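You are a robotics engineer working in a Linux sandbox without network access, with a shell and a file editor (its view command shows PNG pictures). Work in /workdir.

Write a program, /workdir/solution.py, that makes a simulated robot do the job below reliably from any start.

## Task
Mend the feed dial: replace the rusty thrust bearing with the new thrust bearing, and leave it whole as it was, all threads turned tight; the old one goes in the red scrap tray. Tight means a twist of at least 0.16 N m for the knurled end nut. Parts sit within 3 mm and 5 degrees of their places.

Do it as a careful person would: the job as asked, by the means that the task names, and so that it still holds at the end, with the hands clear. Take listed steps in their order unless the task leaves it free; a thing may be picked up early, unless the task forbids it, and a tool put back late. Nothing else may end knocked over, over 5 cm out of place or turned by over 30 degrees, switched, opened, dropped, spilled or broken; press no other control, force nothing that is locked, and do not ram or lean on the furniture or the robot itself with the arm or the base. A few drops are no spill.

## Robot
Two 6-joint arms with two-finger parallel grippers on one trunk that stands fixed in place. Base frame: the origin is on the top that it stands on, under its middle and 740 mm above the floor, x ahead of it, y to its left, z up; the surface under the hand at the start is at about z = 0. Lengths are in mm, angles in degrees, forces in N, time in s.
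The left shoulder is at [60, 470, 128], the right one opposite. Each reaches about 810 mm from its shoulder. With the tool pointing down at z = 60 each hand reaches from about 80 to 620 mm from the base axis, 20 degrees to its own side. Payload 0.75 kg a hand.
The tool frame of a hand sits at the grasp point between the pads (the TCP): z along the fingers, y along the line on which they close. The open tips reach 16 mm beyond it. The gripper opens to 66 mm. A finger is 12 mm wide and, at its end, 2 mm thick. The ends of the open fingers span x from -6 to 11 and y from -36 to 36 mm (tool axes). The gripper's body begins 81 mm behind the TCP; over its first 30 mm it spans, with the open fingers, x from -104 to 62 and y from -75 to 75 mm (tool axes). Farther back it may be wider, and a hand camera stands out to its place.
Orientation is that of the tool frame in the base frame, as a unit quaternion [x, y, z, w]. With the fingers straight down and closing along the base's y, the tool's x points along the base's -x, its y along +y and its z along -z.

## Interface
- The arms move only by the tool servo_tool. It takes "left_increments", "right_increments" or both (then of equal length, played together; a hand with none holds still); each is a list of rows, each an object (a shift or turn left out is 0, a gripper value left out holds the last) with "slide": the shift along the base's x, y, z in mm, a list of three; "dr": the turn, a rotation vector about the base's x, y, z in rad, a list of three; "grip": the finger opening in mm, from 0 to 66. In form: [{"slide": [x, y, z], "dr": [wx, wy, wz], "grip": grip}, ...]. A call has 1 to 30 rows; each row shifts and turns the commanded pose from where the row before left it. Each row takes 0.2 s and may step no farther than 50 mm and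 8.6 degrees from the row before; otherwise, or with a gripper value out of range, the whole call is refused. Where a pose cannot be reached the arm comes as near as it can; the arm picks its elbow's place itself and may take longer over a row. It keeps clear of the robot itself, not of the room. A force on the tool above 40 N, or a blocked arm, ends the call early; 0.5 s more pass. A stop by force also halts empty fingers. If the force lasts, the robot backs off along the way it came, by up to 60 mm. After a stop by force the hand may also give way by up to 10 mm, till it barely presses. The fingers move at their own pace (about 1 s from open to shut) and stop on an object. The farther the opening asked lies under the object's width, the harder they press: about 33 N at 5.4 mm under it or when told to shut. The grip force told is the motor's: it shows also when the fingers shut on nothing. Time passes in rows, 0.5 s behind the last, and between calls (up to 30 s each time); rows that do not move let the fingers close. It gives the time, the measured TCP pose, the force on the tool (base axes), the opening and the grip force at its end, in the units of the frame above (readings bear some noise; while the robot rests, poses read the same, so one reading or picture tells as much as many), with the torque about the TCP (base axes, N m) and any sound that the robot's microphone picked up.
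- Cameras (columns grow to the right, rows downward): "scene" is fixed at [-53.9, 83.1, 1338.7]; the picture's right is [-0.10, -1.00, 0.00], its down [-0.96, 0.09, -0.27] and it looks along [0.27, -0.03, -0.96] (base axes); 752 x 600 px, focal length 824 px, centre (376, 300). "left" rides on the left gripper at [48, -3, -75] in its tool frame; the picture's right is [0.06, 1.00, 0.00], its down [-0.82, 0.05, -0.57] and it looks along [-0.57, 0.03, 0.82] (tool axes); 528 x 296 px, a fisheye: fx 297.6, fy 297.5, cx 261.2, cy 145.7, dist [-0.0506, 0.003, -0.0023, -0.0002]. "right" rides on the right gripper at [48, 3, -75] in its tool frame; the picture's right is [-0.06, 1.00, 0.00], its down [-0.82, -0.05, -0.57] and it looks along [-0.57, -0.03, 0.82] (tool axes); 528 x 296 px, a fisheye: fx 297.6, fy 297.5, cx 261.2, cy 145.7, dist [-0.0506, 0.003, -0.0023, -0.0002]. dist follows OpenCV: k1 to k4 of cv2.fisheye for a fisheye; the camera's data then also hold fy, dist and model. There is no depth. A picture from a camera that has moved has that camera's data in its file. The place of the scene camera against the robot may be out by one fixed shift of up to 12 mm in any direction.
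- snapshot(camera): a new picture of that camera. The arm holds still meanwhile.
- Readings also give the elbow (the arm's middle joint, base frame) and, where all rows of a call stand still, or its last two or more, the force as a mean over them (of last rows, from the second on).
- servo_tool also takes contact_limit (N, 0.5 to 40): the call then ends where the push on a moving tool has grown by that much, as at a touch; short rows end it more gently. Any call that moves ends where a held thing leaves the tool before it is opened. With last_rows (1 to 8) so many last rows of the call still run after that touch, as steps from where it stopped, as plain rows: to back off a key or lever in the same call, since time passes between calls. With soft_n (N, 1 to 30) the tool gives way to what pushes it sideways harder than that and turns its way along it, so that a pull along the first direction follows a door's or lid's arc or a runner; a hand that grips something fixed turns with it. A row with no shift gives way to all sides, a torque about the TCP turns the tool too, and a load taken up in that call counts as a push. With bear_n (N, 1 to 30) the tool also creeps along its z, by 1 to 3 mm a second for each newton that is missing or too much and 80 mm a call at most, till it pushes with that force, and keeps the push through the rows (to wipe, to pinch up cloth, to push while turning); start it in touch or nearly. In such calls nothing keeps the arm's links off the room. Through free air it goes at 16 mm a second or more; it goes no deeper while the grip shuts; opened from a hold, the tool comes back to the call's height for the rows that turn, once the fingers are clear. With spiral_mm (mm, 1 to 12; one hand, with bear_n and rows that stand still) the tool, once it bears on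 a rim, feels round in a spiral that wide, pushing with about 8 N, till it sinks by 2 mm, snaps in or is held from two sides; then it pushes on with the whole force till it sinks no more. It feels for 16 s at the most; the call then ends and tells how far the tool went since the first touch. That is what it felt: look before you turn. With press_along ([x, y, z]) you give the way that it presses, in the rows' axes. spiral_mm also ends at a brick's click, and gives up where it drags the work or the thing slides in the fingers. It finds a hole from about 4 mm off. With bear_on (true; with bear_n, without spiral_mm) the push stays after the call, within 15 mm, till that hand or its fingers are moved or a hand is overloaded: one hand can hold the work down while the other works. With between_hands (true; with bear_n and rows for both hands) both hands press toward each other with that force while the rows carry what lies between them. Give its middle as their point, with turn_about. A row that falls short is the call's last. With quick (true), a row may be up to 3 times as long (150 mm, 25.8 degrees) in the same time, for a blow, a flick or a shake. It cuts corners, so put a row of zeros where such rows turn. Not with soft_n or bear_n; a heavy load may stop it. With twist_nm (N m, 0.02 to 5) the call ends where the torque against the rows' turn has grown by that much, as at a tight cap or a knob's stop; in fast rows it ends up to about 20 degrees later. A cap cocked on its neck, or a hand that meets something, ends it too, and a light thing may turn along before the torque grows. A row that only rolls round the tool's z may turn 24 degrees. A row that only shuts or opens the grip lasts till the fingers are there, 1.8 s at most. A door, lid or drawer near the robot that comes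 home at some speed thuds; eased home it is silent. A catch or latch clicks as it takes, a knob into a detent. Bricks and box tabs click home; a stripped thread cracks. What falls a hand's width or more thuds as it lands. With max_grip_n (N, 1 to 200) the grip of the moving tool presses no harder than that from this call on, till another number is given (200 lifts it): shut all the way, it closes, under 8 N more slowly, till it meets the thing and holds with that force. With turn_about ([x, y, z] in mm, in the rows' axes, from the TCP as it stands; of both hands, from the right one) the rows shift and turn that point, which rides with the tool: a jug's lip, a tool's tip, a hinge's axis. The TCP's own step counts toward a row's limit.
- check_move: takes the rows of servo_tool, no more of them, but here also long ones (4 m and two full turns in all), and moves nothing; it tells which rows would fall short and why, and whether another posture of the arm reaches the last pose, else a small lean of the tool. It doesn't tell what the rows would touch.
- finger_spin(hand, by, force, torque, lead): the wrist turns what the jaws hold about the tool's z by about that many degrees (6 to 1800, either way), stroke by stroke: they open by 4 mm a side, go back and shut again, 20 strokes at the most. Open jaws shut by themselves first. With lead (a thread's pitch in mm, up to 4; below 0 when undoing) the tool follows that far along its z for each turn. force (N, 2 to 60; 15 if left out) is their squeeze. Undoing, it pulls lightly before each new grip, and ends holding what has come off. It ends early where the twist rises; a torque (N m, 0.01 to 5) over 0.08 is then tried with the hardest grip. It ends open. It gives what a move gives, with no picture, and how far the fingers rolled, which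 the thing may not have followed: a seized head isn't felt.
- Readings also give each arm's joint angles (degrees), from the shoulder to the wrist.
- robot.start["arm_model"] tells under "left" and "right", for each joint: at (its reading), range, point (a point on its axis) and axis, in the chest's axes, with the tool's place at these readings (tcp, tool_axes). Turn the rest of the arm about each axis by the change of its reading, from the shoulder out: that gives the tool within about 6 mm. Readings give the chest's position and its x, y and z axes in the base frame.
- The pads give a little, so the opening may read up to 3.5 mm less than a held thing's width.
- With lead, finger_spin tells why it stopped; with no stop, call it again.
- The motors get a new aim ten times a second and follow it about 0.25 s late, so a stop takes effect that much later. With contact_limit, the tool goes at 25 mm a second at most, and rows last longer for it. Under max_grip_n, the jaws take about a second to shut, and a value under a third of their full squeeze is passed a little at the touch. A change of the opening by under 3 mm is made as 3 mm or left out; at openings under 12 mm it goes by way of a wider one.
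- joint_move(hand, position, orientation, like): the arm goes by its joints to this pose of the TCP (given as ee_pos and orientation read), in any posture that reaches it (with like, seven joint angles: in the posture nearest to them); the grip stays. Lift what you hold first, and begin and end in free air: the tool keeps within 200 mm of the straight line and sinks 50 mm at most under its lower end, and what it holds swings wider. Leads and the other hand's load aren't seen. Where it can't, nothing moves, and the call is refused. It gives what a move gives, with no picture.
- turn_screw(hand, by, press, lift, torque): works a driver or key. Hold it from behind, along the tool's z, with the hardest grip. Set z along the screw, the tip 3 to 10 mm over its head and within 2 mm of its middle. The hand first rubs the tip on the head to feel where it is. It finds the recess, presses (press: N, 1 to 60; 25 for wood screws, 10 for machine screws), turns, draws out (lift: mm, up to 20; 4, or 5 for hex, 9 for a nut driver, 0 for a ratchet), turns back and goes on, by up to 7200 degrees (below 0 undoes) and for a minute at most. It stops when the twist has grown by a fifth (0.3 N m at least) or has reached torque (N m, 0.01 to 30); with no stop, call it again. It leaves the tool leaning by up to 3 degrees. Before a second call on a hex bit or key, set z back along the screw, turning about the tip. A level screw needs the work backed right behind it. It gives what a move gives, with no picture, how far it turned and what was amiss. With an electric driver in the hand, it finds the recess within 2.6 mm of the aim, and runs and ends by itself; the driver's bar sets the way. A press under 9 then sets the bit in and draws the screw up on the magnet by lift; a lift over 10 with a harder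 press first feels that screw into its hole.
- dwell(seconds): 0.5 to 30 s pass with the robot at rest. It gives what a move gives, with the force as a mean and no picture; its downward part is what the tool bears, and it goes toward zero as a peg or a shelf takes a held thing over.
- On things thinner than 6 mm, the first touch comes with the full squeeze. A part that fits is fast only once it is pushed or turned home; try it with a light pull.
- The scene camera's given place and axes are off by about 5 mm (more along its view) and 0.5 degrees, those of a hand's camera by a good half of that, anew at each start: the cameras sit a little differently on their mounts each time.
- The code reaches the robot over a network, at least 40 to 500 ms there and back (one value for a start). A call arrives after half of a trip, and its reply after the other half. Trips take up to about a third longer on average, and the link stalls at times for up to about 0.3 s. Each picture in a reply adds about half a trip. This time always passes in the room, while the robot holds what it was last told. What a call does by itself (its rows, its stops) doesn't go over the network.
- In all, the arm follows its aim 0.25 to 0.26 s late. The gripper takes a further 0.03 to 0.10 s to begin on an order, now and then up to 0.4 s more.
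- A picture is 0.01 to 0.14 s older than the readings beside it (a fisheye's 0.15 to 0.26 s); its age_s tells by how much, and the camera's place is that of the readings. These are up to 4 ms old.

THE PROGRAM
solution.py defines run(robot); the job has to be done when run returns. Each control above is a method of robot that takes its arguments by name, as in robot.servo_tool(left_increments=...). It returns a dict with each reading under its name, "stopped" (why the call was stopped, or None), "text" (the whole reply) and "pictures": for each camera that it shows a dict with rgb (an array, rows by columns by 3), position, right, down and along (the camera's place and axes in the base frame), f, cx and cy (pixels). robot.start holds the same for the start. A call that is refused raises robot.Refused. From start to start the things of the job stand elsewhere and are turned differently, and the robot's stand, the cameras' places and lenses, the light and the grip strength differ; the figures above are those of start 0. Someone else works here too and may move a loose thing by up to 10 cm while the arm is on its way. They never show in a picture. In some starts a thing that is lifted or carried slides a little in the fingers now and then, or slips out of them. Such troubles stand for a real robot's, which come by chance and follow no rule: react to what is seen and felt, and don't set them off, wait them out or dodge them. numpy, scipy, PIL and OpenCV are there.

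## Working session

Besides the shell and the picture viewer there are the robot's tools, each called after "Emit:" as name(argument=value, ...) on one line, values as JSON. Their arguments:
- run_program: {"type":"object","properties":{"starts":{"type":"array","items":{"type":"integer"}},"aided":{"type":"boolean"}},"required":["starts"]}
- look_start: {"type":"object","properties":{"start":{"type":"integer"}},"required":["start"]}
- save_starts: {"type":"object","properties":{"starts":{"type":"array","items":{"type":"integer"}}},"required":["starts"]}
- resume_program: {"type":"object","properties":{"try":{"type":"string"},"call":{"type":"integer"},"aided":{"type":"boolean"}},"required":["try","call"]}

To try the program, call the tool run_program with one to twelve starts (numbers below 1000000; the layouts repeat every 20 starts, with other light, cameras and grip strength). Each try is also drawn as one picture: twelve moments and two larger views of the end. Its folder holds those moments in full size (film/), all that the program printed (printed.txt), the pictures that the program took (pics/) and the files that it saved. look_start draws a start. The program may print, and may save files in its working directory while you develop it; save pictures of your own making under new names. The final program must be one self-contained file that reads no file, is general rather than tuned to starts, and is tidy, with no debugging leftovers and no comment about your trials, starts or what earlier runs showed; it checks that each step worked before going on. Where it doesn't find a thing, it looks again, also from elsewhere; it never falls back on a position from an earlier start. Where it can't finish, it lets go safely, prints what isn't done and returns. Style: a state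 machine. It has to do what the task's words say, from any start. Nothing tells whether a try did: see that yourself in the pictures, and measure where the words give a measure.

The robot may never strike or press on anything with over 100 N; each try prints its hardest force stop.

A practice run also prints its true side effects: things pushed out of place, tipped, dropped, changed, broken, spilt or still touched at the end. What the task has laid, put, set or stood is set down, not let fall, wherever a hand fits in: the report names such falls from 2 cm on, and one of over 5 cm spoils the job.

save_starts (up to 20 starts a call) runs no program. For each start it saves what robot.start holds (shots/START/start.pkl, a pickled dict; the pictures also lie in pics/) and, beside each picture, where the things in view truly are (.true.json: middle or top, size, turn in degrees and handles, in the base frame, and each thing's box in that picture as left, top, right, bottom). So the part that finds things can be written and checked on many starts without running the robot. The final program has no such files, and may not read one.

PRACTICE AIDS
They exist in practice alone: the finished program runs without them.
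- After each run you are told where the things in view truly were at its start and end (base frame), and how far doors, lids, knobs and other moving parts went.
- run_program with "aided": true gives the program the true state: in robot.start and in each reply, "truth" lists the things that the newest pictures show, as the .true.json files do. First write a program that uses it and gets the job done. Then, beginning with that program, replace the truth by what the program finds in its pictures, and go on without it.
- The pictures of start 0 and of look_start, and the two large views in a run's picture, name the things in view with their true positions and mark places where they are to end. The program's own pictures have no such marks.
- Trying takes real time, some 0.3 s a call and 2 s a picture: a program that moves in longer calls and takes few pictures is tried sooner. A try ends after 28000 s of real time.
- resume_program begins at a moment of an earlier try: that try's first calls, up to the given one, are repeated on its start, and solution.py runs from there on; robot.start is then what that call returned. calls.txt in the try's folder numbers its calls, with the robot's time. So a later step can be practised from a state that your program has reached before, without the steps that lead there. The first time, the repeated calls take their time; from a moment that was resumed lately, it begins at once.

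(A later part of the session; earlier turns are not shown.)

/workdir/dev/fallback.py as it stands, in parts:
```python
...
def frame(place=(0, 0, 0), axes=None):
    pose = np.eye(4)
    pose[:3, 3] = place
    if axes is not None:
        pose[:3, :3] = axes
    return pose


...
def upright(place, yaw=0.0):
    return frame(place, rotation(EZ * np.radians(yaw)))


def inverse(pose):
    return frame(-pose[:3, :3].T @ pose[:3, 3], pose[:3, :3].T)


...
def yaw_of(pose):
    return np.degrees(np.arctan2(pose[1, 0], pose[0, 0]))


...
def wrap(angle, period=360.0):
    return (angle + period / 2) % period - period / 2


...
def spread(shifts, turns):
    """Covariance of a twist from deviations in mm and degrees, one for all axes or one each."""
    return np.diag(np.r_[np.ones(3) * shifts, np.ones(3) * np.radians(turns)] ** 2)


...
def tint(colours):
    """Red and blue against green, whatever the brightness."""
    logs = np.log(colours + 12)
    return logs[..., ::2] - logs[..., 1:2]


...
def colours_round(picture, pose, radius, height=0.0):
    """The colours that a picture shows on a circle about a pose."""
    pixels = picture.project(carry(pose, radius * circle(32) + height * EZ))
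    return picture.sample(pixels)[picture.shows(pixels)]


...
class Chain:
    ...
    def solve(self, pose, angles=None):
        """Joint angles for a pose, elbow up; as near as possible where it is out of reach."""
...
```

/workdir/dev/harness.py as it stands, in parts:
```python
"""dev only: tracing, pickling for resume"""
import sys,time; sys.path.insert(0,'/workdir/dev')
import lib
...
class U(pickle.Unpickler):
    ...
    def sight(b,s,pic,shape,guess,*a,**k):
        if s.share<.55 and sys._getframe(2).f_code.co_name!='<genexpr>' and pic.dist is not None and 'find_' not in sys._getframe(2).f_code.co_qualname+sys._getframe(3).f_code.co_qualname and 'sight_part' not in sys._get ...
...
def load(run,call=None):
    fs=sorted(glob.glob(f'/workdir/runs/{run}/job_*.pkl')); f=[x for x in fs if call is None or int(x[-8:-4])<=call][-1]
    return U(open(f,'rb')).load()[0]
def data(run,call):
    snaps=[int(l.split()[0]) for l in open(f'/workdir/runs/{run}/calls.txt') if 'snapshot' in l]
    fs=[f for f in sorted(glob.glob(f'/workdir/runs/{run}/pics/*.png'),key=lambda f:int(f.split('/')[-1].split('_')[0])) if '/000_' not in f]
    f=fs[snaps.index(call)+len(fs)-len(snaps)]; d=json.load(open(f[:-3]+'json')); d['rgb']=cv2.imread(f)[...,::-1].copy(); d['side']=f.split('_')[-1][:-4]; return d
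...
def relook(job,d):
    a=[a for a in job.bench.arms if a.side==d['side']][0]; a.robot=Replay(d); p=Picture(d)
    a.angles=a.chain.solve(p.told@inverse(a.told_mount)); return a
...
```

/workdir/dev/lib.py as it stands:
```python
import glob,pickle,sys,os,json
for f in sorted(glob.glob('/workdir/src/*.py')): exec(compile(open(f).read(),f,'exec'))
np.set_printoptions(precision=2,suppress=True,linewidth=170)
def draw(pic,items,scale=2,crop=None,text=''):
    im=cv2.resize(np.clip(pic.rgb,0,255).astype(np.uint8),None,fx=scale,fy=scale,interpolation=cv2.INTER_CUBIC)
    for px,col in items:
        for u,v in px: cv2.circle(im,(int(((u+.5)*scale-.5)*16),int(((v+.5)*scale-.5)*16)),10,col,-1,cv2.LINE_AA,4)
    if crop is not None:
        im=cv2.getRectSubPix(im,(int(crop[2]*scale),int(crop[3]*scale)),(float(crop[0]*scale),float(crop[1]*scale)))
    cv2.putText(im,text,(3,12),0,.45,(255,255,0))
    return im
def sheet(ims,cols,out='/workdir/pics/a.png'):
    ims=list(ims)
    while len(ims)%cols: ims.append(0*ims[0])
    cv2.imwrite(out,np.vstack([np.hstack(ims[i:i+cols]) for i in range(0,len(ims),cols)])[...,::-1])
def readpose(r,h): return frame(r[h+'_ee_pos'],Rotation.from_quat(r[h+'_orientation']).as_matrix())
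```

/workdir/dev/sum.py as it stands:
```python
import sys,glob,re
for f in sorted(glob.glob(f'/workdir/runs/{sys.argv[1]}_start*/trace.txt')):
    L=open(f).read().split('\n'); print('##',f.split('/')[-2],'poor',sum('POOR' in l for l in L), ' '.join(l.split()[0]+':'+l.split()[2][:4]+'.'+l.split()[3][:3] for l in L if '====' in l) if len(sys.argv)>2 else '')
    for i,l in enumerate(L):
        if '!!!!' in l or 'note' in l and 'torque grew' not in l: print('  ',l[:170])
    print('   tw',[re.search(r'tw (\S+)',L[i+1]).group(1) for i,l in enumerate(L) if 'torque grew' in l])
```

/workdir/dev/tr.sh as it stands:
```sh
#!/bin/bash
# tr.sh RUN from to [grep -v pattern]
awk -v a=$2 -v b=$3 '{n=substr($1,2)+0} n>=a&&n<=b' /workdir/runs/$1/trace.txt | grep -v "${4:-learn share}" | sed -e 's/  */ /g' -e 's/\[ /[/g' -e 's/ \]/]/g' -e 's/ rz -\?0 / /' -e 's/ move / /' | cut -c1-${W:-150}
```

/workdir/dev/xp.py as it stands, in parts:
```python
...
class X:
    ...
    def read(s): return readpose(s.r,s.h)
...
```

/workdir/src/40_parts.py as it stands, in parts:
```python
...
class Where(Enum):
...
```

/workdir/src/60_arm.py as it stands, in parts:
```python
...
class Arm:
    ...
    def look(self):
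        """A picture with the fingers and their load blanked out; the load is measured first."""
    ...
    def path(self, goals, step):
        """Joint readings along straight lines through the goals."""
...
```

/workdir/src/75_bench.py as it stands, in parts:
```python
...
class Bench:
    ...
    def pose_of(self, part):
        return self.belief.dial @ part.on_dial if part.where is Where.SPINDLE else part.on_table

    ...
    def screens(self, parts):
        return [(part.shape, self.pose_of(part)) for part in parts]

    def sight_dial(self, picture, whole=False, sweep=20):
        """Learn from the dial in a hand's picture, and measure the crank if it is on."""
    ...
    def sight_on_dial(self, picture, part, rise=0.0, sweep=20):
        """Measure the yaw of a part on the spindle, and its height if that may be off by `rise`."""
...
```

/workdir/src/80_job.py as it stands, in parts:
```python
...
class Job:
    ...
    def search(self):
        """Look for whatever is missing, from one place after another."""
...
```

```bash
cd /workdir && python dev/sum.py 021 x; grep -n "on dial crank" runs/021_start107/trace.txt | cut -c1-120 | head -60
```

```text
## 021_start106 poor 50 #0:SURV.Non #14:SEAR.Non #17:UNSC.end #121:PARK.end #132:PULL.cra #147:PARK.cra #158:PULL.loc #174:PARK.loc #186:PULL.dru #212:PARK.dru #223:PULL.rus #244:PARK.rus #255:PICK.rus #283:SCRA.rus #294:PICK.new #316:PARK.new #327:PICK.new #339:PUT_.new #378:PICK.dru #392:PUT_.dru #434:PICK.loc #454:PUT_.loc #489:PICK.cra #501:PUT_.cra #527:PICK.end #540:PUT_.end #566:UNSC.end #598:PUT_.end #621:UNSC.end #650:PUT_.end #674:UNSC.end #719:PARK.end #732:PULL.cra #752:PUT_.cra #785:PICK.end #794:RECO.end #807:SEAR.end #813:TIGH.end #817:RECO.end #817:SEAR.end #823:TIGH.end #827:RECO.end #827:SEAR.end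 #830:TIGH.end #834:RECO.end #834:SEAR.end #840:TIGH.end #858:RECO.end #862:SEAR.end #868:UNSC.end #872:RECO.end #872:SEAR.end #878:TIGH.end #913:RECO.end #918:SEAR.end #921:UNSC.end #940:RECO.end #944:SEAR.end #947:UNSC.end #951:RECO.end #951:SEAR.end #957:UNSC.end #976:RECO.end #980:SEAR.end #989:UNSC.end #993:RECO.end #993:GIVE.end
   #794 !!!! Setback('the end nut is not seen where it was')
   #817 !!!! Setback('the end nut is not seen on the spindle')
   #827 !!!! Setback('the end nut is not seen on the spindle')
   #834 !!!! Setback('the end nut is not seen on the spindle')
   #858 !!!! Setback('the end nut is not seen between the fingers')
   #872 !!!! Setback('the end nut is not seen on the spindle')
   #913 !!!! Setback('the end nut is not seen between the fingers')
   #940 !!!! Setback('the end nut is not seen between the fingers')
   #951 !!!! Setback('the end nut is not seen on the spindle')
   #976 !!!! Setback('the end nut is not seen between the fingers')
   #993 !!!! Setback('the end nut is not seen on the spindle')
   tw ['-0.04', '-0.02', '-0.00', '-0.02']
## 021_start107 poor 2 #0:SURV.Non #14:SEAR.Non #17:UNSC.end #118:PARK.end #129:PULL.cra #152:PARK.cra #163:PULL.loc #181:PARK.loc #191:PULL.dru #214:PARK.dru #224:PULL.rus #247:PARK.rus #260:PICK.rus #283:SCRA.rus #294:PICK.new #312:PUT_.new #352:PICK.dru #364:PUT_.dru #398:PICK.loc #410:PUT_.loc #443:PICK.cra #457:PUT_.cra #490:PICK.end #502:PUT_.end #527:UNSC.end #559:PUT_.end #581:UNSC.end #611:PUT_.end #635:TIGH.end #731:INSP.end
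   tw ['0.01', '-0.02', '0.37', '0.39']
## 021_start110 poor 1 #0:SURV.Non #14:SEAR.Non #37:UNSC.end #143:PARK.end #153:PULL.cra #170:PARK.cra #180:PULL.loc #199:PARK.loc #210:PULL.dru #232:PARK.dru #242:PULL.rus #268:PARK.rus #279:PICK.rus #305:SCRA.rus #315:PICK.new #329:PUT_.new #365:PICK.dru #379:PUT_.dru #410:PICK.loc #425:PUT_.loc #459:PICK.cra #474:PUT_.cra #504:PICK.end #520:PUT_.end #545:TIGH.end #643:INSP.end
   tw ['0.33', '0.27']
## 021_start111 poor 28 #0:SURV.Non #14:SEAR.Non #17:UNSC.end #120:PARK.end #131:PULL.cra #150:PARK.cra #160:PULL.loc #184:PARK.loc #194:PULL.dru #215:PARK.dru #226:PULL.rus #247:PARK.rus #258:PICK.rus #282:SCRA.rus #292:PICK.new #310:PUT_.new #352:PICK.dru #367:PUT_.dru #399:PICK.loc #411:PUT_.loc #443:PICK.cra #455:PUT_.cra #486:PICK.end #499:PUT_.end #523:UNSC.end #555:PUT_.end #575:UNSC.end #608:PUT_.end #627:UNSC.end #662:PUT_.end #684:UNSC.end #715:PUT_.end #738:TIGH.end #849:INSP.end
   tw ['-0.05', '-0.02', '-0.04', '-0.05', '0.36', '0.15']
## 021_start112 poor 10 #0:SURV.Non #14:SEAR.Non #17:UNSC.end #121:PARK.end #132:PULL.cra #146:PARK.cra #156:PULL.loc #174:PARK.loc #185:PULL.dru #208:PARK.dru #218:PULL.rus #240:PARK.rus #251:PICK.rus #282:SCRA.rus #296:PICK.new #302:RECO.new #313:SEAR.new #325:PICK.new #340:PUT_.new #380:PICK.dru #392:PUT_.dru #424:PICK.loc #437:PUT_.loc #465:PICK.cra #481:PUT_.cra #513:PICK.end #526:PUT_.end #554:TIGH.end #649:INSP.end
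   #302 !!!! Setback('the new bearing is not seen where it was')
   tw ['0.36', '0.28']
## 021_start114 poor 60 #0:SURV.Non #14:SEAR.Non #17:UNSC.end #123:PARK.end #133:PULL.cra #152:PARK.cra #163:PULL.loc #180:PARK.loc #191:PULL.dru #210:PARK.dru #222:PULL.rus #243:PARK.rus #256:PICK.rus #283:SCRA.rus #294:PICK.new #309:PUT_.new #346:PICK.dru #361:PUT_.dru #401:PICK.loc #413:PUT_.loc #446:PICK.cra #459:PUT_.cra #490:PICK.end #502:PUT_.end #503:RECO.end #510:SEAR.end #519:TIGH.end #523:RECO.end #523:SEAR.end #526:TIGH.end #530:RECO.end #530:SEAR.end #536:TIGH.end #554:RECO.end #558:SEAR.end #561:TIGH.end #590:RECO.end #594:SEAR.end #597:UNSC.end #658:RECO.end #662:SEAR.end #668:UNSC.end #672:RECO.end #672:SEAR.end #678:UNSC.end #696:RECO.end #700:SEAR.end #709:UNSC.end #739:RECO.end #743:SEAR.end #749:UNSC.end #753:RECO.end #753:SEAR.end #756:UNSC.end #760:RECO.end #760:GIVE.end
   #503    note stopped in row 4 (right hand): the held thing left the tool; the commanded pose is now the measured one ['stopped in row 4 (right hand): the held thing left 
   #503 !!!! Setback('the end nut has slipped out of the fingers')
   #523 !!!! Setback('the end nut is not seen on the spindle')
   #530 !!!! Setback('the end nut is not seen on the spindle')
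   #554 !!!! Setback('the end nut is not seen between the fingers')
   #590 !!!! Setback('the end nut is not seen between the fingers')
   #658 !!!! Setback('the end nut is not seen between the fingers')
   #672 !!!! Setback('the end nut is not seen on the spindle')
   #696 !!!! Setback('the end nut is not seen between the fingers')
   #739 !!!! Setback('the end nut is not seen between the fingers')
   #753 !!!! Setback('the end nut is not seen on the spindle')
   #760 !!!! Setback('the end nut is not seen on the spindle')
   tw []
## 021_start116 poor 43 #0:SURV.Non #14:SEAR.Non #17:UNSC.end #135:PARK.end #145:PULL.cra #165:PARK.cra #176:PULL.loc #195:PARK.loc #205:PULL.dru #227:PARK.dru #238:PULL.rus #266:PARK.rus #277:PICK.rus #304:SCRA.rus #317:PICK.new #338:PUT_.new #378:PULL.new #401:PUT_.new #446:PICK.dru #461:PUT_.dru #495:PICK.loc #508:PUT_.loc #548:PICK.cra #571:PUT_.cra #600:PICK.end #608:RECO.end #622:SEAR.end #625:TIGH.end #629:RECO.end #629:SEAR.end #632:TIGH.end #636:RECO.end #636:SEAR.end #639:TIGH.end #643:RECO.end #643:SEAR.end #646:TIGH.end #676:RECO.end #680:SEAR.end #683:UNSC.end #687:RECO.end #687:SEAR.end #693:UNSC.end #697:RECO.end #697:SEAR.end #703:UNSC.end #707:RECO.end #707:SEAR.end #716:UNSC.end #720:RECO.end #720:SEAR.end #726:UNSC.end #730:RECO.end #730:SEAR.end #736:UNSC.end #740:RECO.end #740:GIVE.end
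   #369    note None ['the right tool went since the first touch: [0.2, 0.4, -4.9]']
   #608 !!!! Setback('the end nut is not seen where it was')
   #629 !!!! Setback('the end nut is not seen on the spindle')
   #636 !!!! Setback('the end nut is not seen on the spindle')
   #643 !!!! Setback('the end nut is not seen on the spindle')
   #676 !!!! Setback('the end nut is not seen between the fingers')
   #687 !!!! Setback('the end nut is not seen on the spindle')
   #697 !!!! Setback('the end nut is not seen on the spindle')
   #707 !!!! Setback('the end nut is not seen on the spindle')
   #720 !!!! Setback('the end nut is not seen on the spindle')
   #730 !!!! Setback('the end nut is not seen on the spindle')
   #740 !!!! Setback('the end nut is not seen on the spindle')
   tw []
## 021_start119 poor 17 #0:SURV.Non #14:SEAR.Non #17:UNSC.end #125:PARK.end #135:PULL.cra #152:PARK.cra #163:PULL.loc #185:PARK.loc #196:PULL.dru #224:PARK.dru #235:PULL.rus #263:PARK.rus #273:PICK.rus #302:SCRA.rus #313:PICK.new #331:PUT_.new #369:PICK.dru #373:RECO.dru #384:SEAR.dru #396:PICK.dru #409:PUT_.dru #440:PICK.loc #454:PUT_.loc #488:PICK.cra #507:PUT_.cra #542:PICK.end #561:PUT_.end #587:UNSC.end #618:PUT_.end #641:UNSC.end #673:PUT_.end #697:UNSC.end #730:PUT_.end #754:UNSC.end #788:PUT_.end #811:UNSC.end #843:PUT_.end #867:TIGH.end #968:INSP.end
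   #373 !!!! Setback('the drum is not seen where it was')
   tw ['-0.03', '0.01', '0.04', '-0.01', '0.01', '0.37', '0.33']
12:#8    on dial crank True z 116.0 yaw 0.3 ([320.0, -86.0, 143.0], -90.0, 0)
17:#11    on dial crank True z 116.0 yaw 0.2 ([320.0, -86.0, 143.0], -90.0, 0)
22:#14    on dial crank True z 116.0 yaw 0.0 ([320.0, -86.0, 143.0], -90.0, 0)
35:#21    on dial crank True z 116.0 yaw 0.3 ([320.0, -86.0, 143.0], -90.0, 0)
161:#133    on dial crank True z 116.0 yaw -0.1 ([320.0, -86.0, 143.0], -90.0, 0)
163:#133    on dial crank True z 116.0 yaw -0.1 ([320.0, -86.0, 143.0], -90.0, 0)
595:#490    on dial crank True z 116.0 yaw -0.3 ([320.0, -86.0, 143.0], -91.0, 0)
619:#505    on dial crank True z 116.0 yaw -20.3 ([320.0, -86.0, 143.0], -91.0, 0)
626:#508    on dial crank True z 116.0 yaw -40.3 ([320.0, -86.0, 143.0], -91.0, 0)
637:#515    on dial crank True z 116.0 yaw -20.3 ([320.0, -86.0, 143.0], -91.0, 0)
658:#531    on dial crank True z 116.0 yaw -0.3 ([320.0, -86.0, 143.0], -91.0, 0)
699:#562    on dial crank True z 116.0 yaw 0.5 ([320.0, -86.0, 143.0], -91.0, 0)
706:#565    on dial crank True z 116.0 yaw -0.6 ([320.0, -86.0, 143.0], -91.0, 0)
713:#569    on dial crank True z 116.0 yaw -20.6 ([320.0, -86.0, 143.0], -91.0, 0)
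734:#585    on dial crank True z 116.0 yaw -0.6 ([320.0, -86.0, 143.0], -91.0, 0)
773:#614    on dial crank True z 116.0 yaw 0.7 ([320.0, -86.0, 143.0], -91.0, 0)
779:#617    on dial crank True z 116.0 yaw -0.3 ([320.0, -86.0, 143.0], -91.0, 0)
788:#622    on dial crank True z 116.0 yaw 0.0 ([320.0, -86.0, 143.0], -91.0, 0)
810:#639    on dial crank True z 116.0 yaw -0.5 ([320.0, -86.0, 143.0], -91.0, 0)
921:#734    on dial crank True z 116.0 yaw -0.7 ([320.0, -86.0, 143.0], -91.0, 0)
```

```bash
cd /workdir && grep snapshot runs/021_start114/calls.txt | awk '$1>=490 && $1<=530' | head -20; grep snapshot runs/021_start107/calls.txt | awk '$1>=486 && $1<=535' | head -20; W=170 dev/tr.sh 021_start114 498 523
```

```text
490 658.5 s snapshot
494 664.4 s snapshot
497 667.5 s snapshot
500 670.3 s snapshot
513 687.2 s snapshot
516 691.6 s snapshot
519 698.1 s snapshot
523 704.7 s snapshot
526 707.8 s snapshot
530 711.6 s snapshot
490 607.7 s snapshot
494 614.4 s snapshot
497 617.3 s snapshot
500 619.9 s snapshot
505 626.7 s snapshot
508 629.9 s snapshot
515 636.6 s snapshot
527 648.7 s snapshot
531 652.2 s snapshot
#498 r creep 4 [-0.5 -0.3 -15.] -> [270.3 -209.8 29.8] yaw 115 lean 0.2 F [0.8, 0.8, 4.4] tw -0.01 w 43.6 
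#499 r creep 2 [0.1 -0.2 -6.9] -> [270.2 -210.1 23.] yaw 115 lean 0.3 F [0.0, 1.0, 3.6] tw 0.07 w 43.6 
#500 on table end nut True [270.8 -210.83 0.] -139.7 ([265.0, -216.0, 9.0], 72.0, 0)
#501 r grip seize 1 [0 0 0] -> [270.2 -210.8 22.6] yaw 115 lean 0.3 F [2.2, 2.6, 9.2] tw -0.03 w 26.4 
#502 r pick_up 3 [2.9 2.6 39.7] -> [269.9 -211.4 52.5] yaw 116 lean 0.3 F [0.0, 0.2, -8.1] tw -0.07 w 26.4 
#502 ==== PUT_ON end nut t 672.9
#503 note stopped in row 4 (right hand): the held thing left the tool; the commanded pose is now the measured one ['stopped in row 4 (right hand): the held thing left the
#503 !!!! Setback('the end nut has slipped out of the fingers')
#503 ==== RECOVER end nut t 674.8
#504 r grip recover 1 [0 0 0] -> [271.5 -210. 127.8] yaw 115 lean 0.2 F [-2.1, -1.9, -1.5] tw -0.04 w 10.0 
#505 r creep 3 [0.5 0.4 17.] -> [271.2 -210.4 138.2] yaw 116 lean 0.2 F [0.7, 1.7, -6.5] tw -0.02 w 10.0 
#506 r creep 4 [0.1 -0.1 12.] -> [271.4 -210.6 150.4] yaw 115 lean 0.5 F [0.7, 0.7, -7.0] tw -0.06 w 10.0 
#507 r creep 4 [0.1 0.1 12.] -> [271.6 -210.2 162.4] yaw 115 lean 0.4 F [0.2, 1.3, -5.5] tw -0.07 w 10.0 
#508 r creep 3 [0.1 -0.1 12.] -> [272.1 -209.9 174.1] yaw 115 lean 0.4 F [1.9, 2.3, -5.6] tw -0.03 w 10.0 
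#509 r creep 4 [-0. -0.1 12.] -> [271.8 -209.1 186.3] yaw 115 lean 0.1 F [1.9, 0.6, -5.3] tw -0.00 w 10.0 
#510 r creep 1 [-0.1 -0.5 1.8] -> [271.4 -209.9 188.] yaw 115 lean 0.3 F [0.5, 0.3, -5.1] tw -0.02 w 10.0 
#510 ==== SEARCH end nut t 683.7
#511 r travel 9 [58.9 13.7 13.4] rz -58 -> [330.5 -195.6 206.3] yaw 58 lean 1.7 F [-7.4, -7.3, -4.4] tw -0.03 w 10.0 
#512 r travel 1 [-2.3 -3.7 9.2] -> [331. -197.4 212.2] yaw 57 lean 0.1 F [8.0, 9.2, 2.8] tw 0.05 w 10.0 
#513 on dial crank True z 116.0 yaw -10.9 ([370.0, -136.0, 143.0], -91.0, 0)
#513 POOR end nut
#513 on dial end nut False z 134.9 yaw 0.0 ([297.0, -244.0, 9.0], 21.0, 180)
#513 POOR end nut
#513 POOR end nut
#513 on dial end nut False z 142.4 yaw 0.0 ([297.0, -244.0, 9.0], 21.0, 180)
#514 r travel 10 [-28.6 84.5 -9.3] rz -64 -> [301.8 -116.5 206.2] yaw -7 lean 2.1 F [-5.3, -10.1, -4.5] tw -0.03 w 10.0 
#515 r travel 1 [-0.8 -2.1 10.3] -> [302.2 -115.4 210.2] yaw -7 lean 0.2 F [8.4, 11.7, 3.3] tw 0.03 w 10.0 
#516 on dial crank True z 116.0 yaw 9.1 ([370.0, -136.0, 143.0], -91.0, 0)
#516 POOR end nut
#516 on dial end nut False z 134.9 yaw 0.0 ([297.0, -244.0, 9.0], 21.0, 180)
#516 POOR end nut
#516 POOR end nut
#516 on dial end nut False z 142.4 yaw 0.0 ([297.0, -244.0, 9.0], 21.0, 180)
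#517 r travel 20 [113.7 -60.5 -8.7] rz 134 -> [414.7 -177.3 208.1] yaw 127 lean 3.6 F [-10.2, -9.3, -5.7] tw -0.04 w 10.0 
#518 r travel 1 [-0.9 -1.6 9.4] rz 1 -> [416.5 -177.7 209.7] yaw 128 lean 0.3 F [12.5, 10.8, 4.3] tw 0.04 w 10.0 
#519 loosen right sight_dial
#519 on dial crank True z 116.0 yaw -0.1 ([370.0, -136.0, 143.0], -91.0, 0)
#519 POOR end nut
#519 on dial end nut False z 134.9 yaw 0.0 ([297.0, -244.0, 9.0], 21.0, 180)
#519 POOR end nut
#519 on dial end nut True z 139.3 yaw 4.6 ([297.0, -244.0, 9.0], 21.0, 180)
#519 ==== TIGHTEN end nut t 698.0
#520 r grip approach 1 [0 0 0] -> [416.3 -177.9 209.3] yaw 128 lean 0.3 F [13.4, 10.7, 5.2] tw -0.02 w 43.0 
#521 r travel 12 [-84.3 -2. 0.5] rz -78 -> [331.9 -179.8 213.3] yaw 50 lean 2.4 F [6.3, 7.7, 1.7] tw -0.02 w 43.0 
#522 r travel 1 [-1.1 0.3 -3.8] -> [330. -179.3 210.3] yaw 49 lean 0.5 F [7.9, 9.9, 3.5] tw 0.03 w 43.0 
#523 loosen right sight_dial
#523 on dial crank True z 116.0 yaw -0.9 ([370.0, -136.0, 143.0], -91.0, 0)
#523 POOR end nut
#523 POOR end nut
#523 on dial end nut False z 139.3 yaw 4.6 ([297.0, -244.0, 9.0], 21.0, 180)
#523 !!!! Setback('the end nut is not seen on the spindle')
#523 ==== RECOVER end nut t 704.5
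#523 ==== SEARCH end nut t 704.5
```

```bash
cd /workdir && grep -l "slipped out" runs/*/trace.txt runs/*/printed.txt; ls runs/*/trace.txt | wc -l; python - <<'E'
import sys; sys.path.insert(0,'/workdir/dev')
from harness import *
ims=[]
for run,cs in (('021_start107',(505,508,515)),('021_start114',(513,516,519,523,526,530))):
  for c in cs:
    d=data(run,c); im=np.ascontiguousarray(d['rgb']); cv2.putText(im,str(c),(3,14),0,.5,(255,255,0)); ims.append(im)
sheet(ims,3)
E
```

```text
runs/021_start114/trace.txt
runs/021_start114/printed.txt
23
```

View /workdir/pics/a.png

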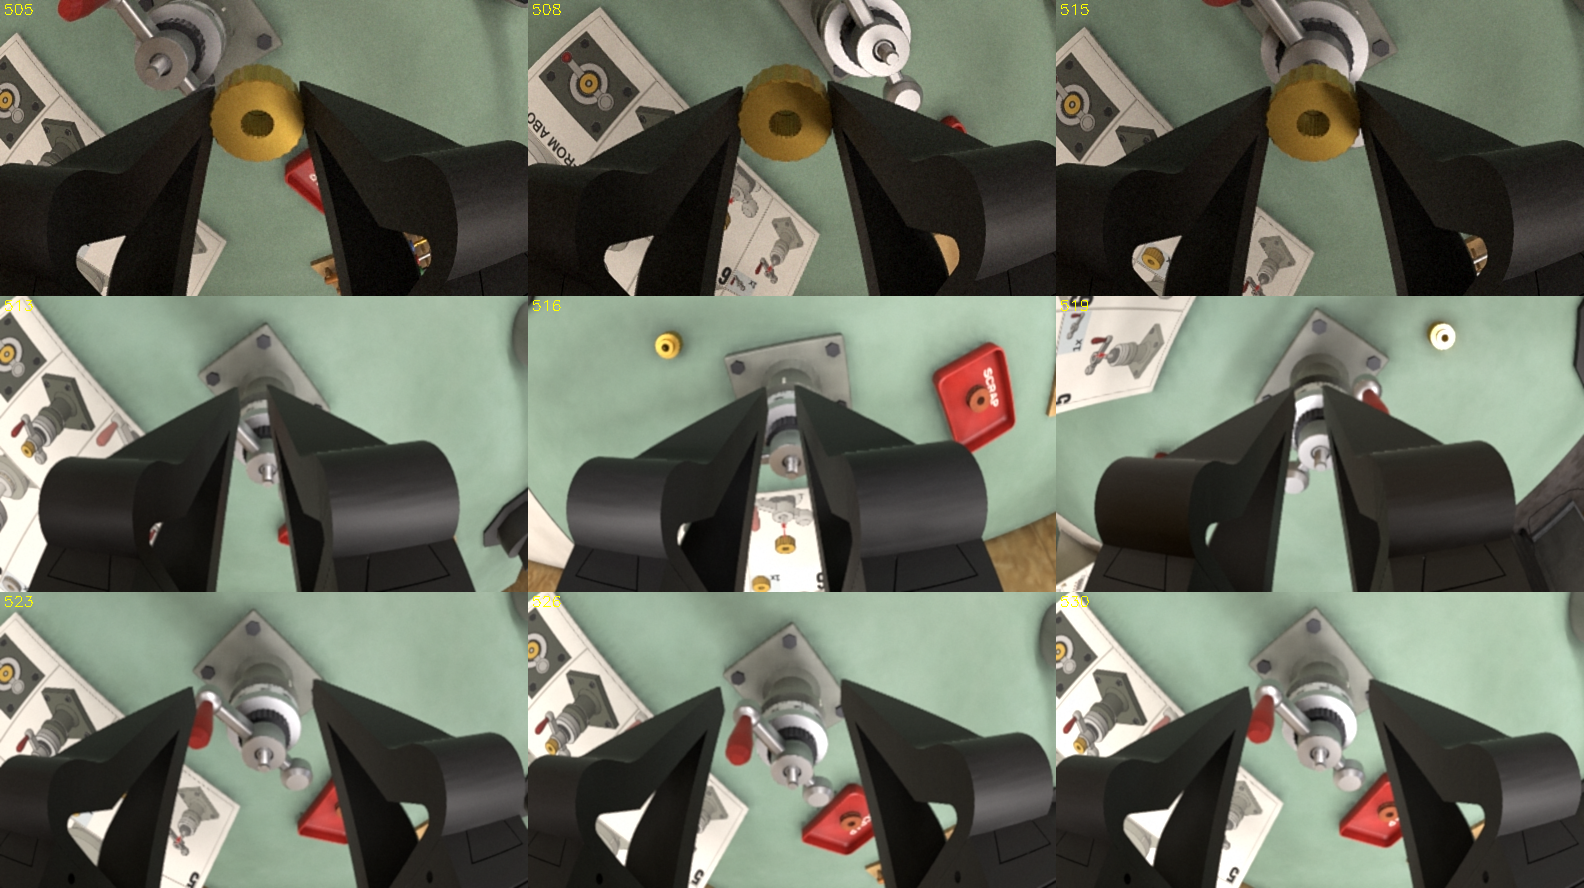

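```bash
cd /workdir && ls runs/021_start111 | grep -v job_; W=190 dev/tr.sh 021_start111 826 849
```

```text
calls.txt
film
film.png
pics
printed.txt
solution.py
trace.txt
#826 r creep 3 [0.2 0.3 11.2] -> [371.5 -76.8 169.5] yaw -99 lean 1.8 F [-7.9, -11.9, -5.9] tw -0.02 w 36.2 
#827 r roll take_nut 13 [0 0 0] rz 300 -> [374.1 -76.6 162.8] yaw -159 lean 0.4 F [7.5, 10.9, 1.8] tw 0.01 w 36.2 
#828 on dial end nut True z 135.3 yaw -0.0 ([370.0, -80.0, 144.0], -173.0, 0)
#829 r settle 2 [-2.6 -3.2 1.9] -> [371.7 -79.2 162.5] yaw -158 lean 0.5 F [12.1, 16.1, 4.1] tw 0.01 w 36.2 
#830 r settle 2 [-0.2 0. -14.7] rz -1 -> [370.5 -80.5 158.5] yaw -159 lean 0.2 F [-0.1, 0.2, 0.8] tw -0.05 w 36.2 
#831 r settle 2 [0.9 1.2 2.5] -> [369.9 -81.1 159.4] yaw -159 lean 0.2 F [-10.4, -13.6, -6.2] tw -0.03 w 36.2 
#832 r settle 2 [1.5 1.9 -0.8] -> [371.4 -79.6 159.] yaw -159 lean 0.1 F [-9.2, -11.9, -3.7] tw 0.01 w 36.2 
#833 r grip take_nut 1 [0 0 0] -> [372. -79.6 158.9] yaw -159 lean 0.1 F [-3.7, -4.3, 1.0] tw -0.01 w 26.4 
#834 note stopped in row 9 (right hand): the torque grew by the amount asked; the commanded pose is now the measured one ['stopped in row 9 (right hand): the torque grew by the amount asked;
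#834 r roll turn_nut 30 [0 0 0] rz -300 -> [372.2 -79.4 158.6] yaw 128 lean 1.8 F [-1.4, -0.4, -0.1] tw 0.36 w 26.4 {'twist_nm': 0.22}
#835 r grip take_nut 1 [0 0 0] -> [372. -79.6 158.6] yaw 130 lean 1.8 F [-5.9, -8.0, -4.4] tw -0.00 w 36.2 
#836 r creep 3 [0.2 0.3 9.7] -> [372. -79.3 168.9] yaw 130 lean 1.8 F [-10.1, -12.5, -5.6] tw 0.03 w 36.2 
#837 r roll take_nut 3 [0 0 0] rz 71 -> [370.6 -79.9 170.4] yaw -159 lean 2.7 F [-10.4, -13.3, -5.8] tw 0.01 w 36.2 
#838 on dial end nut True z 135.0 yaw -0.0 ([370.0, -80.0, 144.0], 114.0, 0)
#839 r settle 2 [-0.5 -0.5 -5.1] -> [373.5 -78.8 156.] yaw -159 lean 1.1 F [13.5, 17.2, 2.8] tw -0.03 w 36.2 
#840 r settle 2 [-2. -0.7 1.7] -> [372.3 -80.1 157.8] yaw -159 lean 0.4 F [13.3, 16.8, 3.5] tw 0.01 w 36.2 
#841 r settle 2 [-1.1 0.2 0.2] -> [371.6 -80.9 157.4] yaw -159 lean 0.2 F [12.8, 16.5, 2.8] tw 0.01 w 36.2 
#842 r settle 2 [0.3 1.9 -8.3] -> [370. -79.8 156.8] yaw -159 lean 0.2 F [-5.7, -9.7, -4.9] tw -0.04 w 36.2 
#843 r settle 2 [0.2 0.4 0.9] -> [368.7 -79.4 158.9] yaw -159 lean 0.3 F [-10.3, -12.5, -5.6] tw 0.01 w 36.2 
#844 r settle 2 [2.4 -0.7 -0.7] -> [369.5 -78.3 159.] yaw -159 lean 0.3 F [-10.8, -12.8, -4.9] tw 0.02 w 36.2 
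#845 r grip take_nut 1 [0 0 0] -> [371.2 -80. 158.9] yaw -159 lean 0.3 F [-8.7, -10.4, 0.3] tw 0.03 w 27.0 
#846 note stopped in row 6 (right hand): the torque grew by the amount asked; the commanded pose is now the measured one ['stopped in row 6 (right hand): the torque grew by the amount asked;
#846 r roll turn_nut 20 [0 0 0] rz -60 -> [372.8 -79.5 159.] yaw -172 lean 0.2 F [-1.8, -2.4, -2.2] tw 0.15 w 26.1 {'twist_nm': 0.22}
#847 r grip withdraw 1 [0 0 0] -> [372.8 -79.6 159.] yaw -171 lean 0.2 F [-1.5, -2.4, -1.0] tw 0.01 w 36.2 
#848 r creep 5 [0.2 0.2 18.3] -> [372. -80.1 174.3] yaw -171 lean 0.2 F [-6.7, -9.1, -5.8] tw -0.02 w 36.2 
#849 r creep 1 [0.4 0.2 1.8] -> [372.2 -79.9 177.9] yaw -171 lean 0.2 F [-7.5, -9.7, -6.1] tw 0.02 w 36.2 
#849 ==== INSPECT end nut t 1146.8
```

```bash
cd /workdir && cat > dev/t40.py <<'E'
# replay helper: re-run a state offline against recorded replies is not possible; so re-sight pictures with nearest job pickle
import sys; sys.path.insert(0,'/workdir/dev')
from harness import *
import re
rows=[]
for run in sorted(os.path.basename(r) for r in glob.glob('runs/02[01]_*')):
    L=open(f'runs/{run}/trace.txt').read().split('\n'); w={}
    for l in L:
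        m=re.search(r'^#(\d+)\s+([lr]) .* w (\S+)',l)
        if m: w[m.group(2)]=float(m.group(3))
        m=re.search(r'^#(\d+)\s+on dial end nut True z (\S+) .*\(\[(.*?)\], (\S+), (\d+)\)',l)
        if m and int(m.group(1))%3==0:
            c=int(m.group(1)); job=load(run,c); b=job.bench; d=data(run,c); a=relook(job,d); a.load=None; a.width=w[d['side'][0]]
            p=a.look(); b.nut.on_dial=frame(float(m.group(2))*EZ); b.nut.where=Where.SPINDLE
            if not b.sight_on_dial(p,b.nut,1.5): continue
            pose=b.pose_of(b.nut); true=eval(m.group(3))
            col=np.vstack([colours_round(p,pose,r,18) for r in (7,9.5,12)])
            t=tint(col)
            print(run[9:],c,true[2]>100,len(col),np.median(col,0).round(),np.percentile(t[:,1],[10,25,50]),np.median(t[:,0]).round(2))
E
python dev/t40.py | awk 'NR%2==0 || /False/'
```

```text
115 45 True 96 [179. 143.  59.] [-0.8  -0.79 -0.78] 0.21
115 93 True 96 [206. 165.  70.] [-0.79 -0.79 -0.77] 0.2
115 516 True 96 [88. 68. 24.] [-0.83 -0.81 -0.79] 0.23
29 21 True 96 [146. 113.  52.] [-0.74 -0.73 -0.71] 0.23
29 573 True 96 [245. 228. 131.] [-0.63 -0.58 -0.52] 0.08
29 591 True 96 [235. 213. 119.] [-0.62 -0.58 -0.55] 0.1
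29 618 True 96 [235. 211. 117.] [-0.67 -0.66 -0.56] 0.11
29 669 True 96 [169. 135.  64.] [-0.72 -0.71 -0.7 ] 0.21
106 45 True 96 [128.  95.  39.] [-0.76 -0.75 -0.74] 0.27
106 105 True 96 [136. 101.  41.] [-0.76 -0.75 -0.74] 0.27
106 621 True 96 [133.  95.  37.] [-0.82 -0.79 -0.77] 0.3
106 678 True 96 [138.  96.  35.] [-0.89 -0.87 -0.84] 0.34
106 840 False 96 [105.  95.  86.] [-0.14 -0.14 -0.13] 0.07
106 882 False 96 [132. 119. 111.] [-0.1  -0.08 -0.05] 0.1
106 894 False 96 [187. 175. 174.] [-0.02 -0.01 -0.01] 0.06
106 921 False 96 [124. 136. 116.] [-0.15 -0.15 -0.14] -0.09
106 936 False 96 [132. 122. 118.] [-0.04 -0.03 -0.02] 0.07
106 957 False 96 [103.  90.  79.] [-0.14 -0.14 -0.12] 0.1
106 972 False 96 [140. 130. 126.] [-0.04 -0.03 -0.02] 0.07
107 69 True 96 [119.  89.  35.] [-0.8  -0.78 -0.76] 0.26
107 111 True 96 [139. 104.  42.] [-0.79 -0.78 -0.76] 0.25
107 552 True 96 [131.  98.  38.] [-0.81 -0.79 -0.77] 0.26
107 639 True 96 [143. 104.  41.] [-0.85 -0.83 -0.81] 0.29
110 57 True 96 [143. 120.  54.] [-0.7  -0.69 -0.69] 0.16
110 549 True 96 [146. 116.  50.] [-0.78 -0.77 -0.74] 0.22
110 597 True 96 [255. 230. 113.] [-0.67 -0.67 -0.65] 0.1
111 21 True 96 [140. 112.  48.] [-0.8  -0.79 -0.76] 0.21
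111 537 True 96 [150. 130.  60.] [-0.68 -0.68 -0.67] 0.14
111 579 True 96 [120.  97.  39.] [-0.81 -0.79 -0.78] 0.21
111 654 True 96 [120. 101.  46.] [-0.69 -0.68 -0.68] 0.16
111 708 True 96 [129. 109.  49.] [-0.69 -0.68 -0.68] 0.15
111 756 True 96 [240. 223. 119.] [-0.66 -0.65 -0.59] 0.07
111 828 True 96 [239. 225. 124.] [-0.65 -0.63 -0.55] 0.05
112 21 True 96 [129.  91.  32.] [-0.93 -0.9  -0.87] 0.32
112 69 True 96 [147. 112.  45.] [-0.78 -0.78 -0.77] 0.24
112 558 True 96 [131.  93.  32.] [-0.94 -0.92 -0.88] 0.32
112 630 True 96 [241. 192.  83.] [-0.77 -0.77 -0.76] 0.22
114 36 True 96 [223. 179.  79.] [-0.74 -0.74 -0.73] 0.21
114 93 True 96 [208. 165.  73.] [-0.74 -0.74 -0.73] 0.22
114 519 False 66 [177. 190. 176.] [-0.12 -0.12 -0.05] 0.02
114 612 False 96 [170. 165. 164.] [-0.01 -0.01 -0.  ] 0.03
114 624 False 96 [177. 171. 170.] [-0.02 -0.01 -0.01] 0.03
114 636 False 96 [179. 175. 173.] [-0.02 -0.01 -0.01] 0.03
114 678 False 96 [130. 141. 124.] [-0.12 -0.12 -0.11] -0.06
114 693 False 96 [184. 180. 178.] [-0.02 -0.01 -0.01] 0.02
116 21 True 96 [167. 127.  49.] [-0.85 -0.84 -0.83] 0.26
116 639 False 96 [165. 155. 144.] [-0.09 -0.08 -0.07] 0.05
119 36 True 96 [161. 125.  52.] [-0.77 -0.77 -0.76] 0.23
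119 108 True 96 [149. 115.  48.] [-0.77 -0.76 -0.76] 0.24
119 645 True 96 [152. 108.  40.] [-0.9  -0.88 -0.86] 0.31
119 867 True 96 [147. 108.  42.] [-0.82 -0.8  -0.79] 0.27
119 924 True 96 [251. 217. 110.] [-0.74 -0.69 -0.63] 0.14
```

```bash
cd /workdir && cat > dev/t41.py <<'E'
import sys; sys.path.insert(0,'/workdir/dev')
from harness import *
import re
from multiprocessing import Pool
def one(run):
    out=[]
    L=open(f'runs/{run}/trace.txt').read().split('\n'); w={}; done=set()
    for l in L:
        m=re.search(r'^#(\d+)\s+([lr]) .* w (\S+)',l)
        if m: w[m.group(2)]=float(m.group(3))
        m=re.search(r'^#(\d+)\s+on dial crank \S+ z (\S+) .*\(\[(.*?)\], (\S+), (\d+)\)',l)
        if m and int(m.group(1))<660 and int(m.group(1)) not in done:
            c=int(m.group(1)); done.add(c)
            job=load(run,max(c,14)); b=job.bench; d=data(run,c); a=relook(job,d); a.width=w.get(d['side'][0],66)
            if a.load is b.crank: a.load=None
            b.crank.where=Where.SPINDLE; b.crank.on_dial=upright(116*EZ,float(m.group(4))+90)
            p=a.look(); st=b.crank.where; b.crank.where=Where.LOST; ok=b.sight_dial(p); b.crank.where=st
            dial=b.belief.dial; scr=[(BASE,dial)]+b.screens(o for o in b.stack if o is not b.crank)
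            res=[]
            for turn in range(-180,180,10):
                s=b.belief.sight(p,CRANK,dial@b.crank.on_dial@upright((0,0,0),turn),spread((.4,.4,.2),(.25,.25,5)),scr,True)
                I=s.information; iy=I[5,5]-I[5,:2]@np.linalg.solve(I[:2,:2]+np.eye(2),I[:2,5])
                res.append((wrap(yaw_of(inverse(dial@b.crank.on_dial)@s.pose)),s.share,s.count,np.degrees(1/np.sqrt(iy+1))))
            res=np.array(res); good=abs(res[:,0])<3; g=res[18]
            sc=res[:,2]*(res[:,1]-.3); bad=res[~good][sc[~good].argmax()]
            out.append(f"{run[9:]} {c} load {bool(a.load)} true {g} {sc[18]:.0f} | bad {bad} {sc[~good].max():.0f}")
    return out
for o in Pool(8).map(one,sorted(os.path.basename(r) for r in glob.glob('runs/02[01]_*'))): print('\n'.join(o[::2]))
E
nproc; OMP_NUM_THREADS=1 python dev/t41.py | sed -e 's/  */ /g'
```

```text
2
115 8 load False true [ 0.01 0.79 135. 0.18] 66 | bad [167.99 0.47 151. 0.6 ] 25
115 14 load False true [ 0.06 0.79 129. 0.28] 63 | bad [ 8.67 0.65 161. 0.37] 56
115 135 load False true [ -0.01 0.84 192. 0.15] 103 | bad [179.43 0.6 192. 0.27] 58
115 474 load True true [ 0.01 0.85 153. 0.32] 85 | bad [ 25.94 0.79 146. 1.14] 72
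115 481 load True true [ 0.14 0.8 147. 0.18] 73 | bad [-119.99 0.83 105. 57.23] 56
115 601 load False true [ 0.07 0.8 128. 0.21] 64 | bad [ 71.23 0.54 133. 0.38] 33
29 8 load False true [ 0.26 0.8 116. 0.21] 59 | bad [-10.64 0.57 113. 0.34] 31
29 14 load False true [ 0.27 0.79 123. 0.2 ] 60 | bad [-169.78 0.42 135. 0.56] 17
29 88 load False true [ 0.1 0.78 114. 0.24] 55 | bad [-76.7 0.64 97. 0.69] 33
29 176 load False true [ 0.11 0.78 228. 0.13] 109 | bad [ 3.51 0.58 226. 0.26] 63
29 533 load True true [ -0.01 0.86 240. 0.17] 135 | bad [-113.28 0.73 192. 0.45] 83
29 543 load True true [ 0.46 0.76 179. 0.13] 82 | bad [-101.56 0.67 169. 0.28] 62
106 8 load False true [ 0.33 0.82 133. 0.18] 70 | bad [-39.39 0.54 129. 0.27] 31
106 14 load False true [ 0.16 0.9 135. 0.18] 81 | bad [ 25.33 0.61 162. 0.25] 49
106 136 load False true [ -0.01 0.83 191. 0.13] 102 | bad [ 9.07 0.58 191. 0.27] 53
106 543 load True true [ 1.12 0.79 160. 0.25] 79 | bad [-101.22 0.59 225. 0.39] 65
106 552 load True true [ 1.95 0.78 128. 0.27] 62 | bad [-12.25 0.87 116. 1.2 ] 67
106 601 load True true [ 1.19 0.69 152. 0.26] 60 | bad [-30.53 0.74 161. 2.05] 71
106 608 load True true [ 1.3 0.77 132. 0.21] 62 | bad [170.13 0.68 154. 0.33] 59
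106 653 load True true [ 0.74 0.76 188. 0.24] 86 | bad [ 98.94 0.67 198. 0.48] 74
107 8 load False true [ 0.36 0.83 131. 0.18] 69 | bad [161.63 0.56 149. 0.32] 38
107 14 load False true [ -0.06 0.84 135. 0.19] 73 | bad [ 27.17 0.49 133. 0.3 ] 25
107 133 load False true [ -0.06 0.82 196. 0.14] 103 | bad [-10.87 0.62 195. 0.25] 63
107 505 load True true [ 1.81 0.67 188. 0.31] 70 | bad [ 94.61 0.64 231. 0.64] 79
107 515 load True true [ -0.24 0.9 110. 1.27] 66 | bad [ 3.89 0.87 119. 0.71] 68
107 562 load True true [ 1.46 0.73 145. 0.28] 62 | bad [ 96.64 0.63 213. 0.55] 69
107 569 load True true [ 2. 0.85 128. 0.22] 70 | bad [176.78 0.78 147. 0.33] 71
107 614 load True true [ 1.57 0.72 155. 0.25] 65 | bad [ 83.2 0.58 231. 0.37] 66
107 622 load True true [ 2. 0.77 115. 0.22] 54 | bad [131.45 0.59 209. 0.22] 60
110 8 load False true [ 0.13 0.75 136. 0.19] 61 | bad [168.82 0.58 182. 0.3 ] 51
110 14 load False true [ 0.02 0.9 130. 0.18] 78 | bad [ 54.5 0.55 129. 0.24] 32
110 157 load False true [ 0.05 0.85 191. 0.14] 106 | bad [-25.58 0.63 184. 0.34] 60
110 523 load True true [ 1.02 0.66 181. 0.32] 66 | bad [ 35.48 0.61 211. 0.39] 66
110 529 load True true [ 0.8 0.83 126. 0.3 ] 67 | bad [-11.07 0.88 114. 6.18] 66
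110 646 load False true [ 0.48 0.82 118. 0.21] 61 | bad [-124.16 0.65 107. 0.87] 38
111 8 load False true [ 0.54 0.75 122. 0.23] 55 | bad [179.94 0.52 159. 0.33] 35
111 14 load False true [ -0.35 0.78 134. 0.18] 64 | bad [ 30.26 0.45 129. 0.29] 19
111 135 load False true [ 0.12 0.76 218. 0.15] 101 | bad [-170.44 0.55 220. 0.61] 56
111 505 load True true [ 0.21 0.8 157. 0.32] 79 | bad [150.92 0.78 145. 0.49] 70
111 527 load False true [ 0.07 0.75 118. 0.28] 53 | bad [-84.74 0.56 109. 0.58] 29
111 565 load True true [ 0.59 0.71 123. 0.24] 51 | bad [169.05 0.7 177. 0.37] 71
111 614 load True true [ 0.04 0.8 157. 0.33] 78 | bad [154.16 0.78 143. 0.48] 68
111 631 load False true [ -0.1 0.71 121. 0.31] 50 | bad [-50.34 0.5 113. 0.3 ] 22
112 8 load False true [ -0.19 0.8 128. 0.22] 64 | bad [168.51 0.52 138. 0.42] 31
112 14 load False true [ -0.25 0.84 136. 0.18] 74 | bad [-169.7 0.46 146. 0.41] 24
112 136 load False true [ -0.26 0.82 185. 0.14] 97 | bad [-16.84 0.64 184. 0.22] 62
112 529 load True true [ 1.15 0.79 157. 0.26] 77 | bad [ 76.24 0.58 222. 0.48] 63
112 541 load True true [ 1.17 0.83 135. 0.21] 71 | bad [119.47 0.64 207. 0.29] 71
112 652 load False true [ -0.17 0.8 119. 0.25] 60 | bad [-29.89 0.57 111. 0.32] 30
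114 8 load False true [ 0.32 0.78 122. 0.22] 59 | bad [159.43 0.54 134. 0.34] 32
114 14 load False true [ -0.19 0.82 125. 0.19] 65 | bad [ 24.5 0.5 119. 0.31] 24
114 137 load False true [ -0.01 0.62 211. 0.18] 68 | bad [-33.15 0.55 187. 0.39] 47
114 513 load False true [-0. 0.75 48. 57.24] 22 | bad [162.7 0.62 84. 0.42] 27
114 519 load False true [ 1.19 0.86 44. 0.93] 25 | bad [65.57 0.95 35. 0.85] 23
114 526 load False true [ 0.82 0.65 118. 0.25] 42 | bad [169.46 0.53 129. 0.4 ] 30
114 533 load False true [ 0.44 0.7 170. 0.24] 67 | bad [169.43 0.58 171. 0.38] 48
114 540 load False true [ -0.14 0.78 102. 0.37] 49 | bad [ -7.85 0.59 112. 0.46] 32
114 565 load False true [ 0.72 0.73 117. 0.26] 50 | bad [170.2 0.54 138. 0.37] 33
114 601 load False true [-1.25 0.73 84. 0.51] 36 | bad [ 89.88 0.51 135. 0.36] 29
116 8 load False true [ 0.15 0.86 125. 0.2 ] 70 | bad [131.75 0.59 140. 0.29] 40
116 14 load False true [ 0.35 0.88 129. 0.18] 74 | bad [ 33.2 0.55 129. 0.28] 32
116 149 load False true [ -0. 0.85 191. 0.13] 106 | bad [-11.55 0.63 191. 0.24] 63
116 625 load False true [ 0.78 0.79 119. 0.23] 58 | bad [151.27 0.57 133. 0.35] 37
116 632 load False true [ 0.1 0.74 121. 0.24] 54 | bad [140.14 0.55 133. 0.36] 33
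116 639 load False true [ 0.84 0.84 107. 0.18] 57 | bad [140.37 0.59 134. 0.29] 39
116 646 load False true [ 0.87 0.84 106. 0.2 ] 57 | bad [ 32.88 0.59 100. 0.81] 29
119 8 load False true [ 0.09 0.76 120. 0.22] 55 | bad [147.41 0.47 132. 0.58] 23
119 14 load False true [ -0.05 0.83 134. 0.17] 71 | bad [-150.15 0.46 179. 0.25] 29
119 139 load False true [ -0.06 0.83 191. 0.14] 101 | bad [-143.1 0.59 187. 0.38] 54
119 564 load True true [ 1.52 0.75 159. 0.29] 72 | bad [ 71.08 0.6 207. 0.22] 62
119 575 load True true [ 1.97 0.74 134. 0.3 ] 59 | bad [169.88 0.71 147. 0.36] 60
119 621 load True true [ 1.2 0.78 153. 0.26] 74 | bad [ 83.26 0.65 193. 0.34] 68
119 628 load True true [ 1.07 0.78 136. 0.23] 65 | bad [ 20.92 0.61 204. 0.25] 63
```

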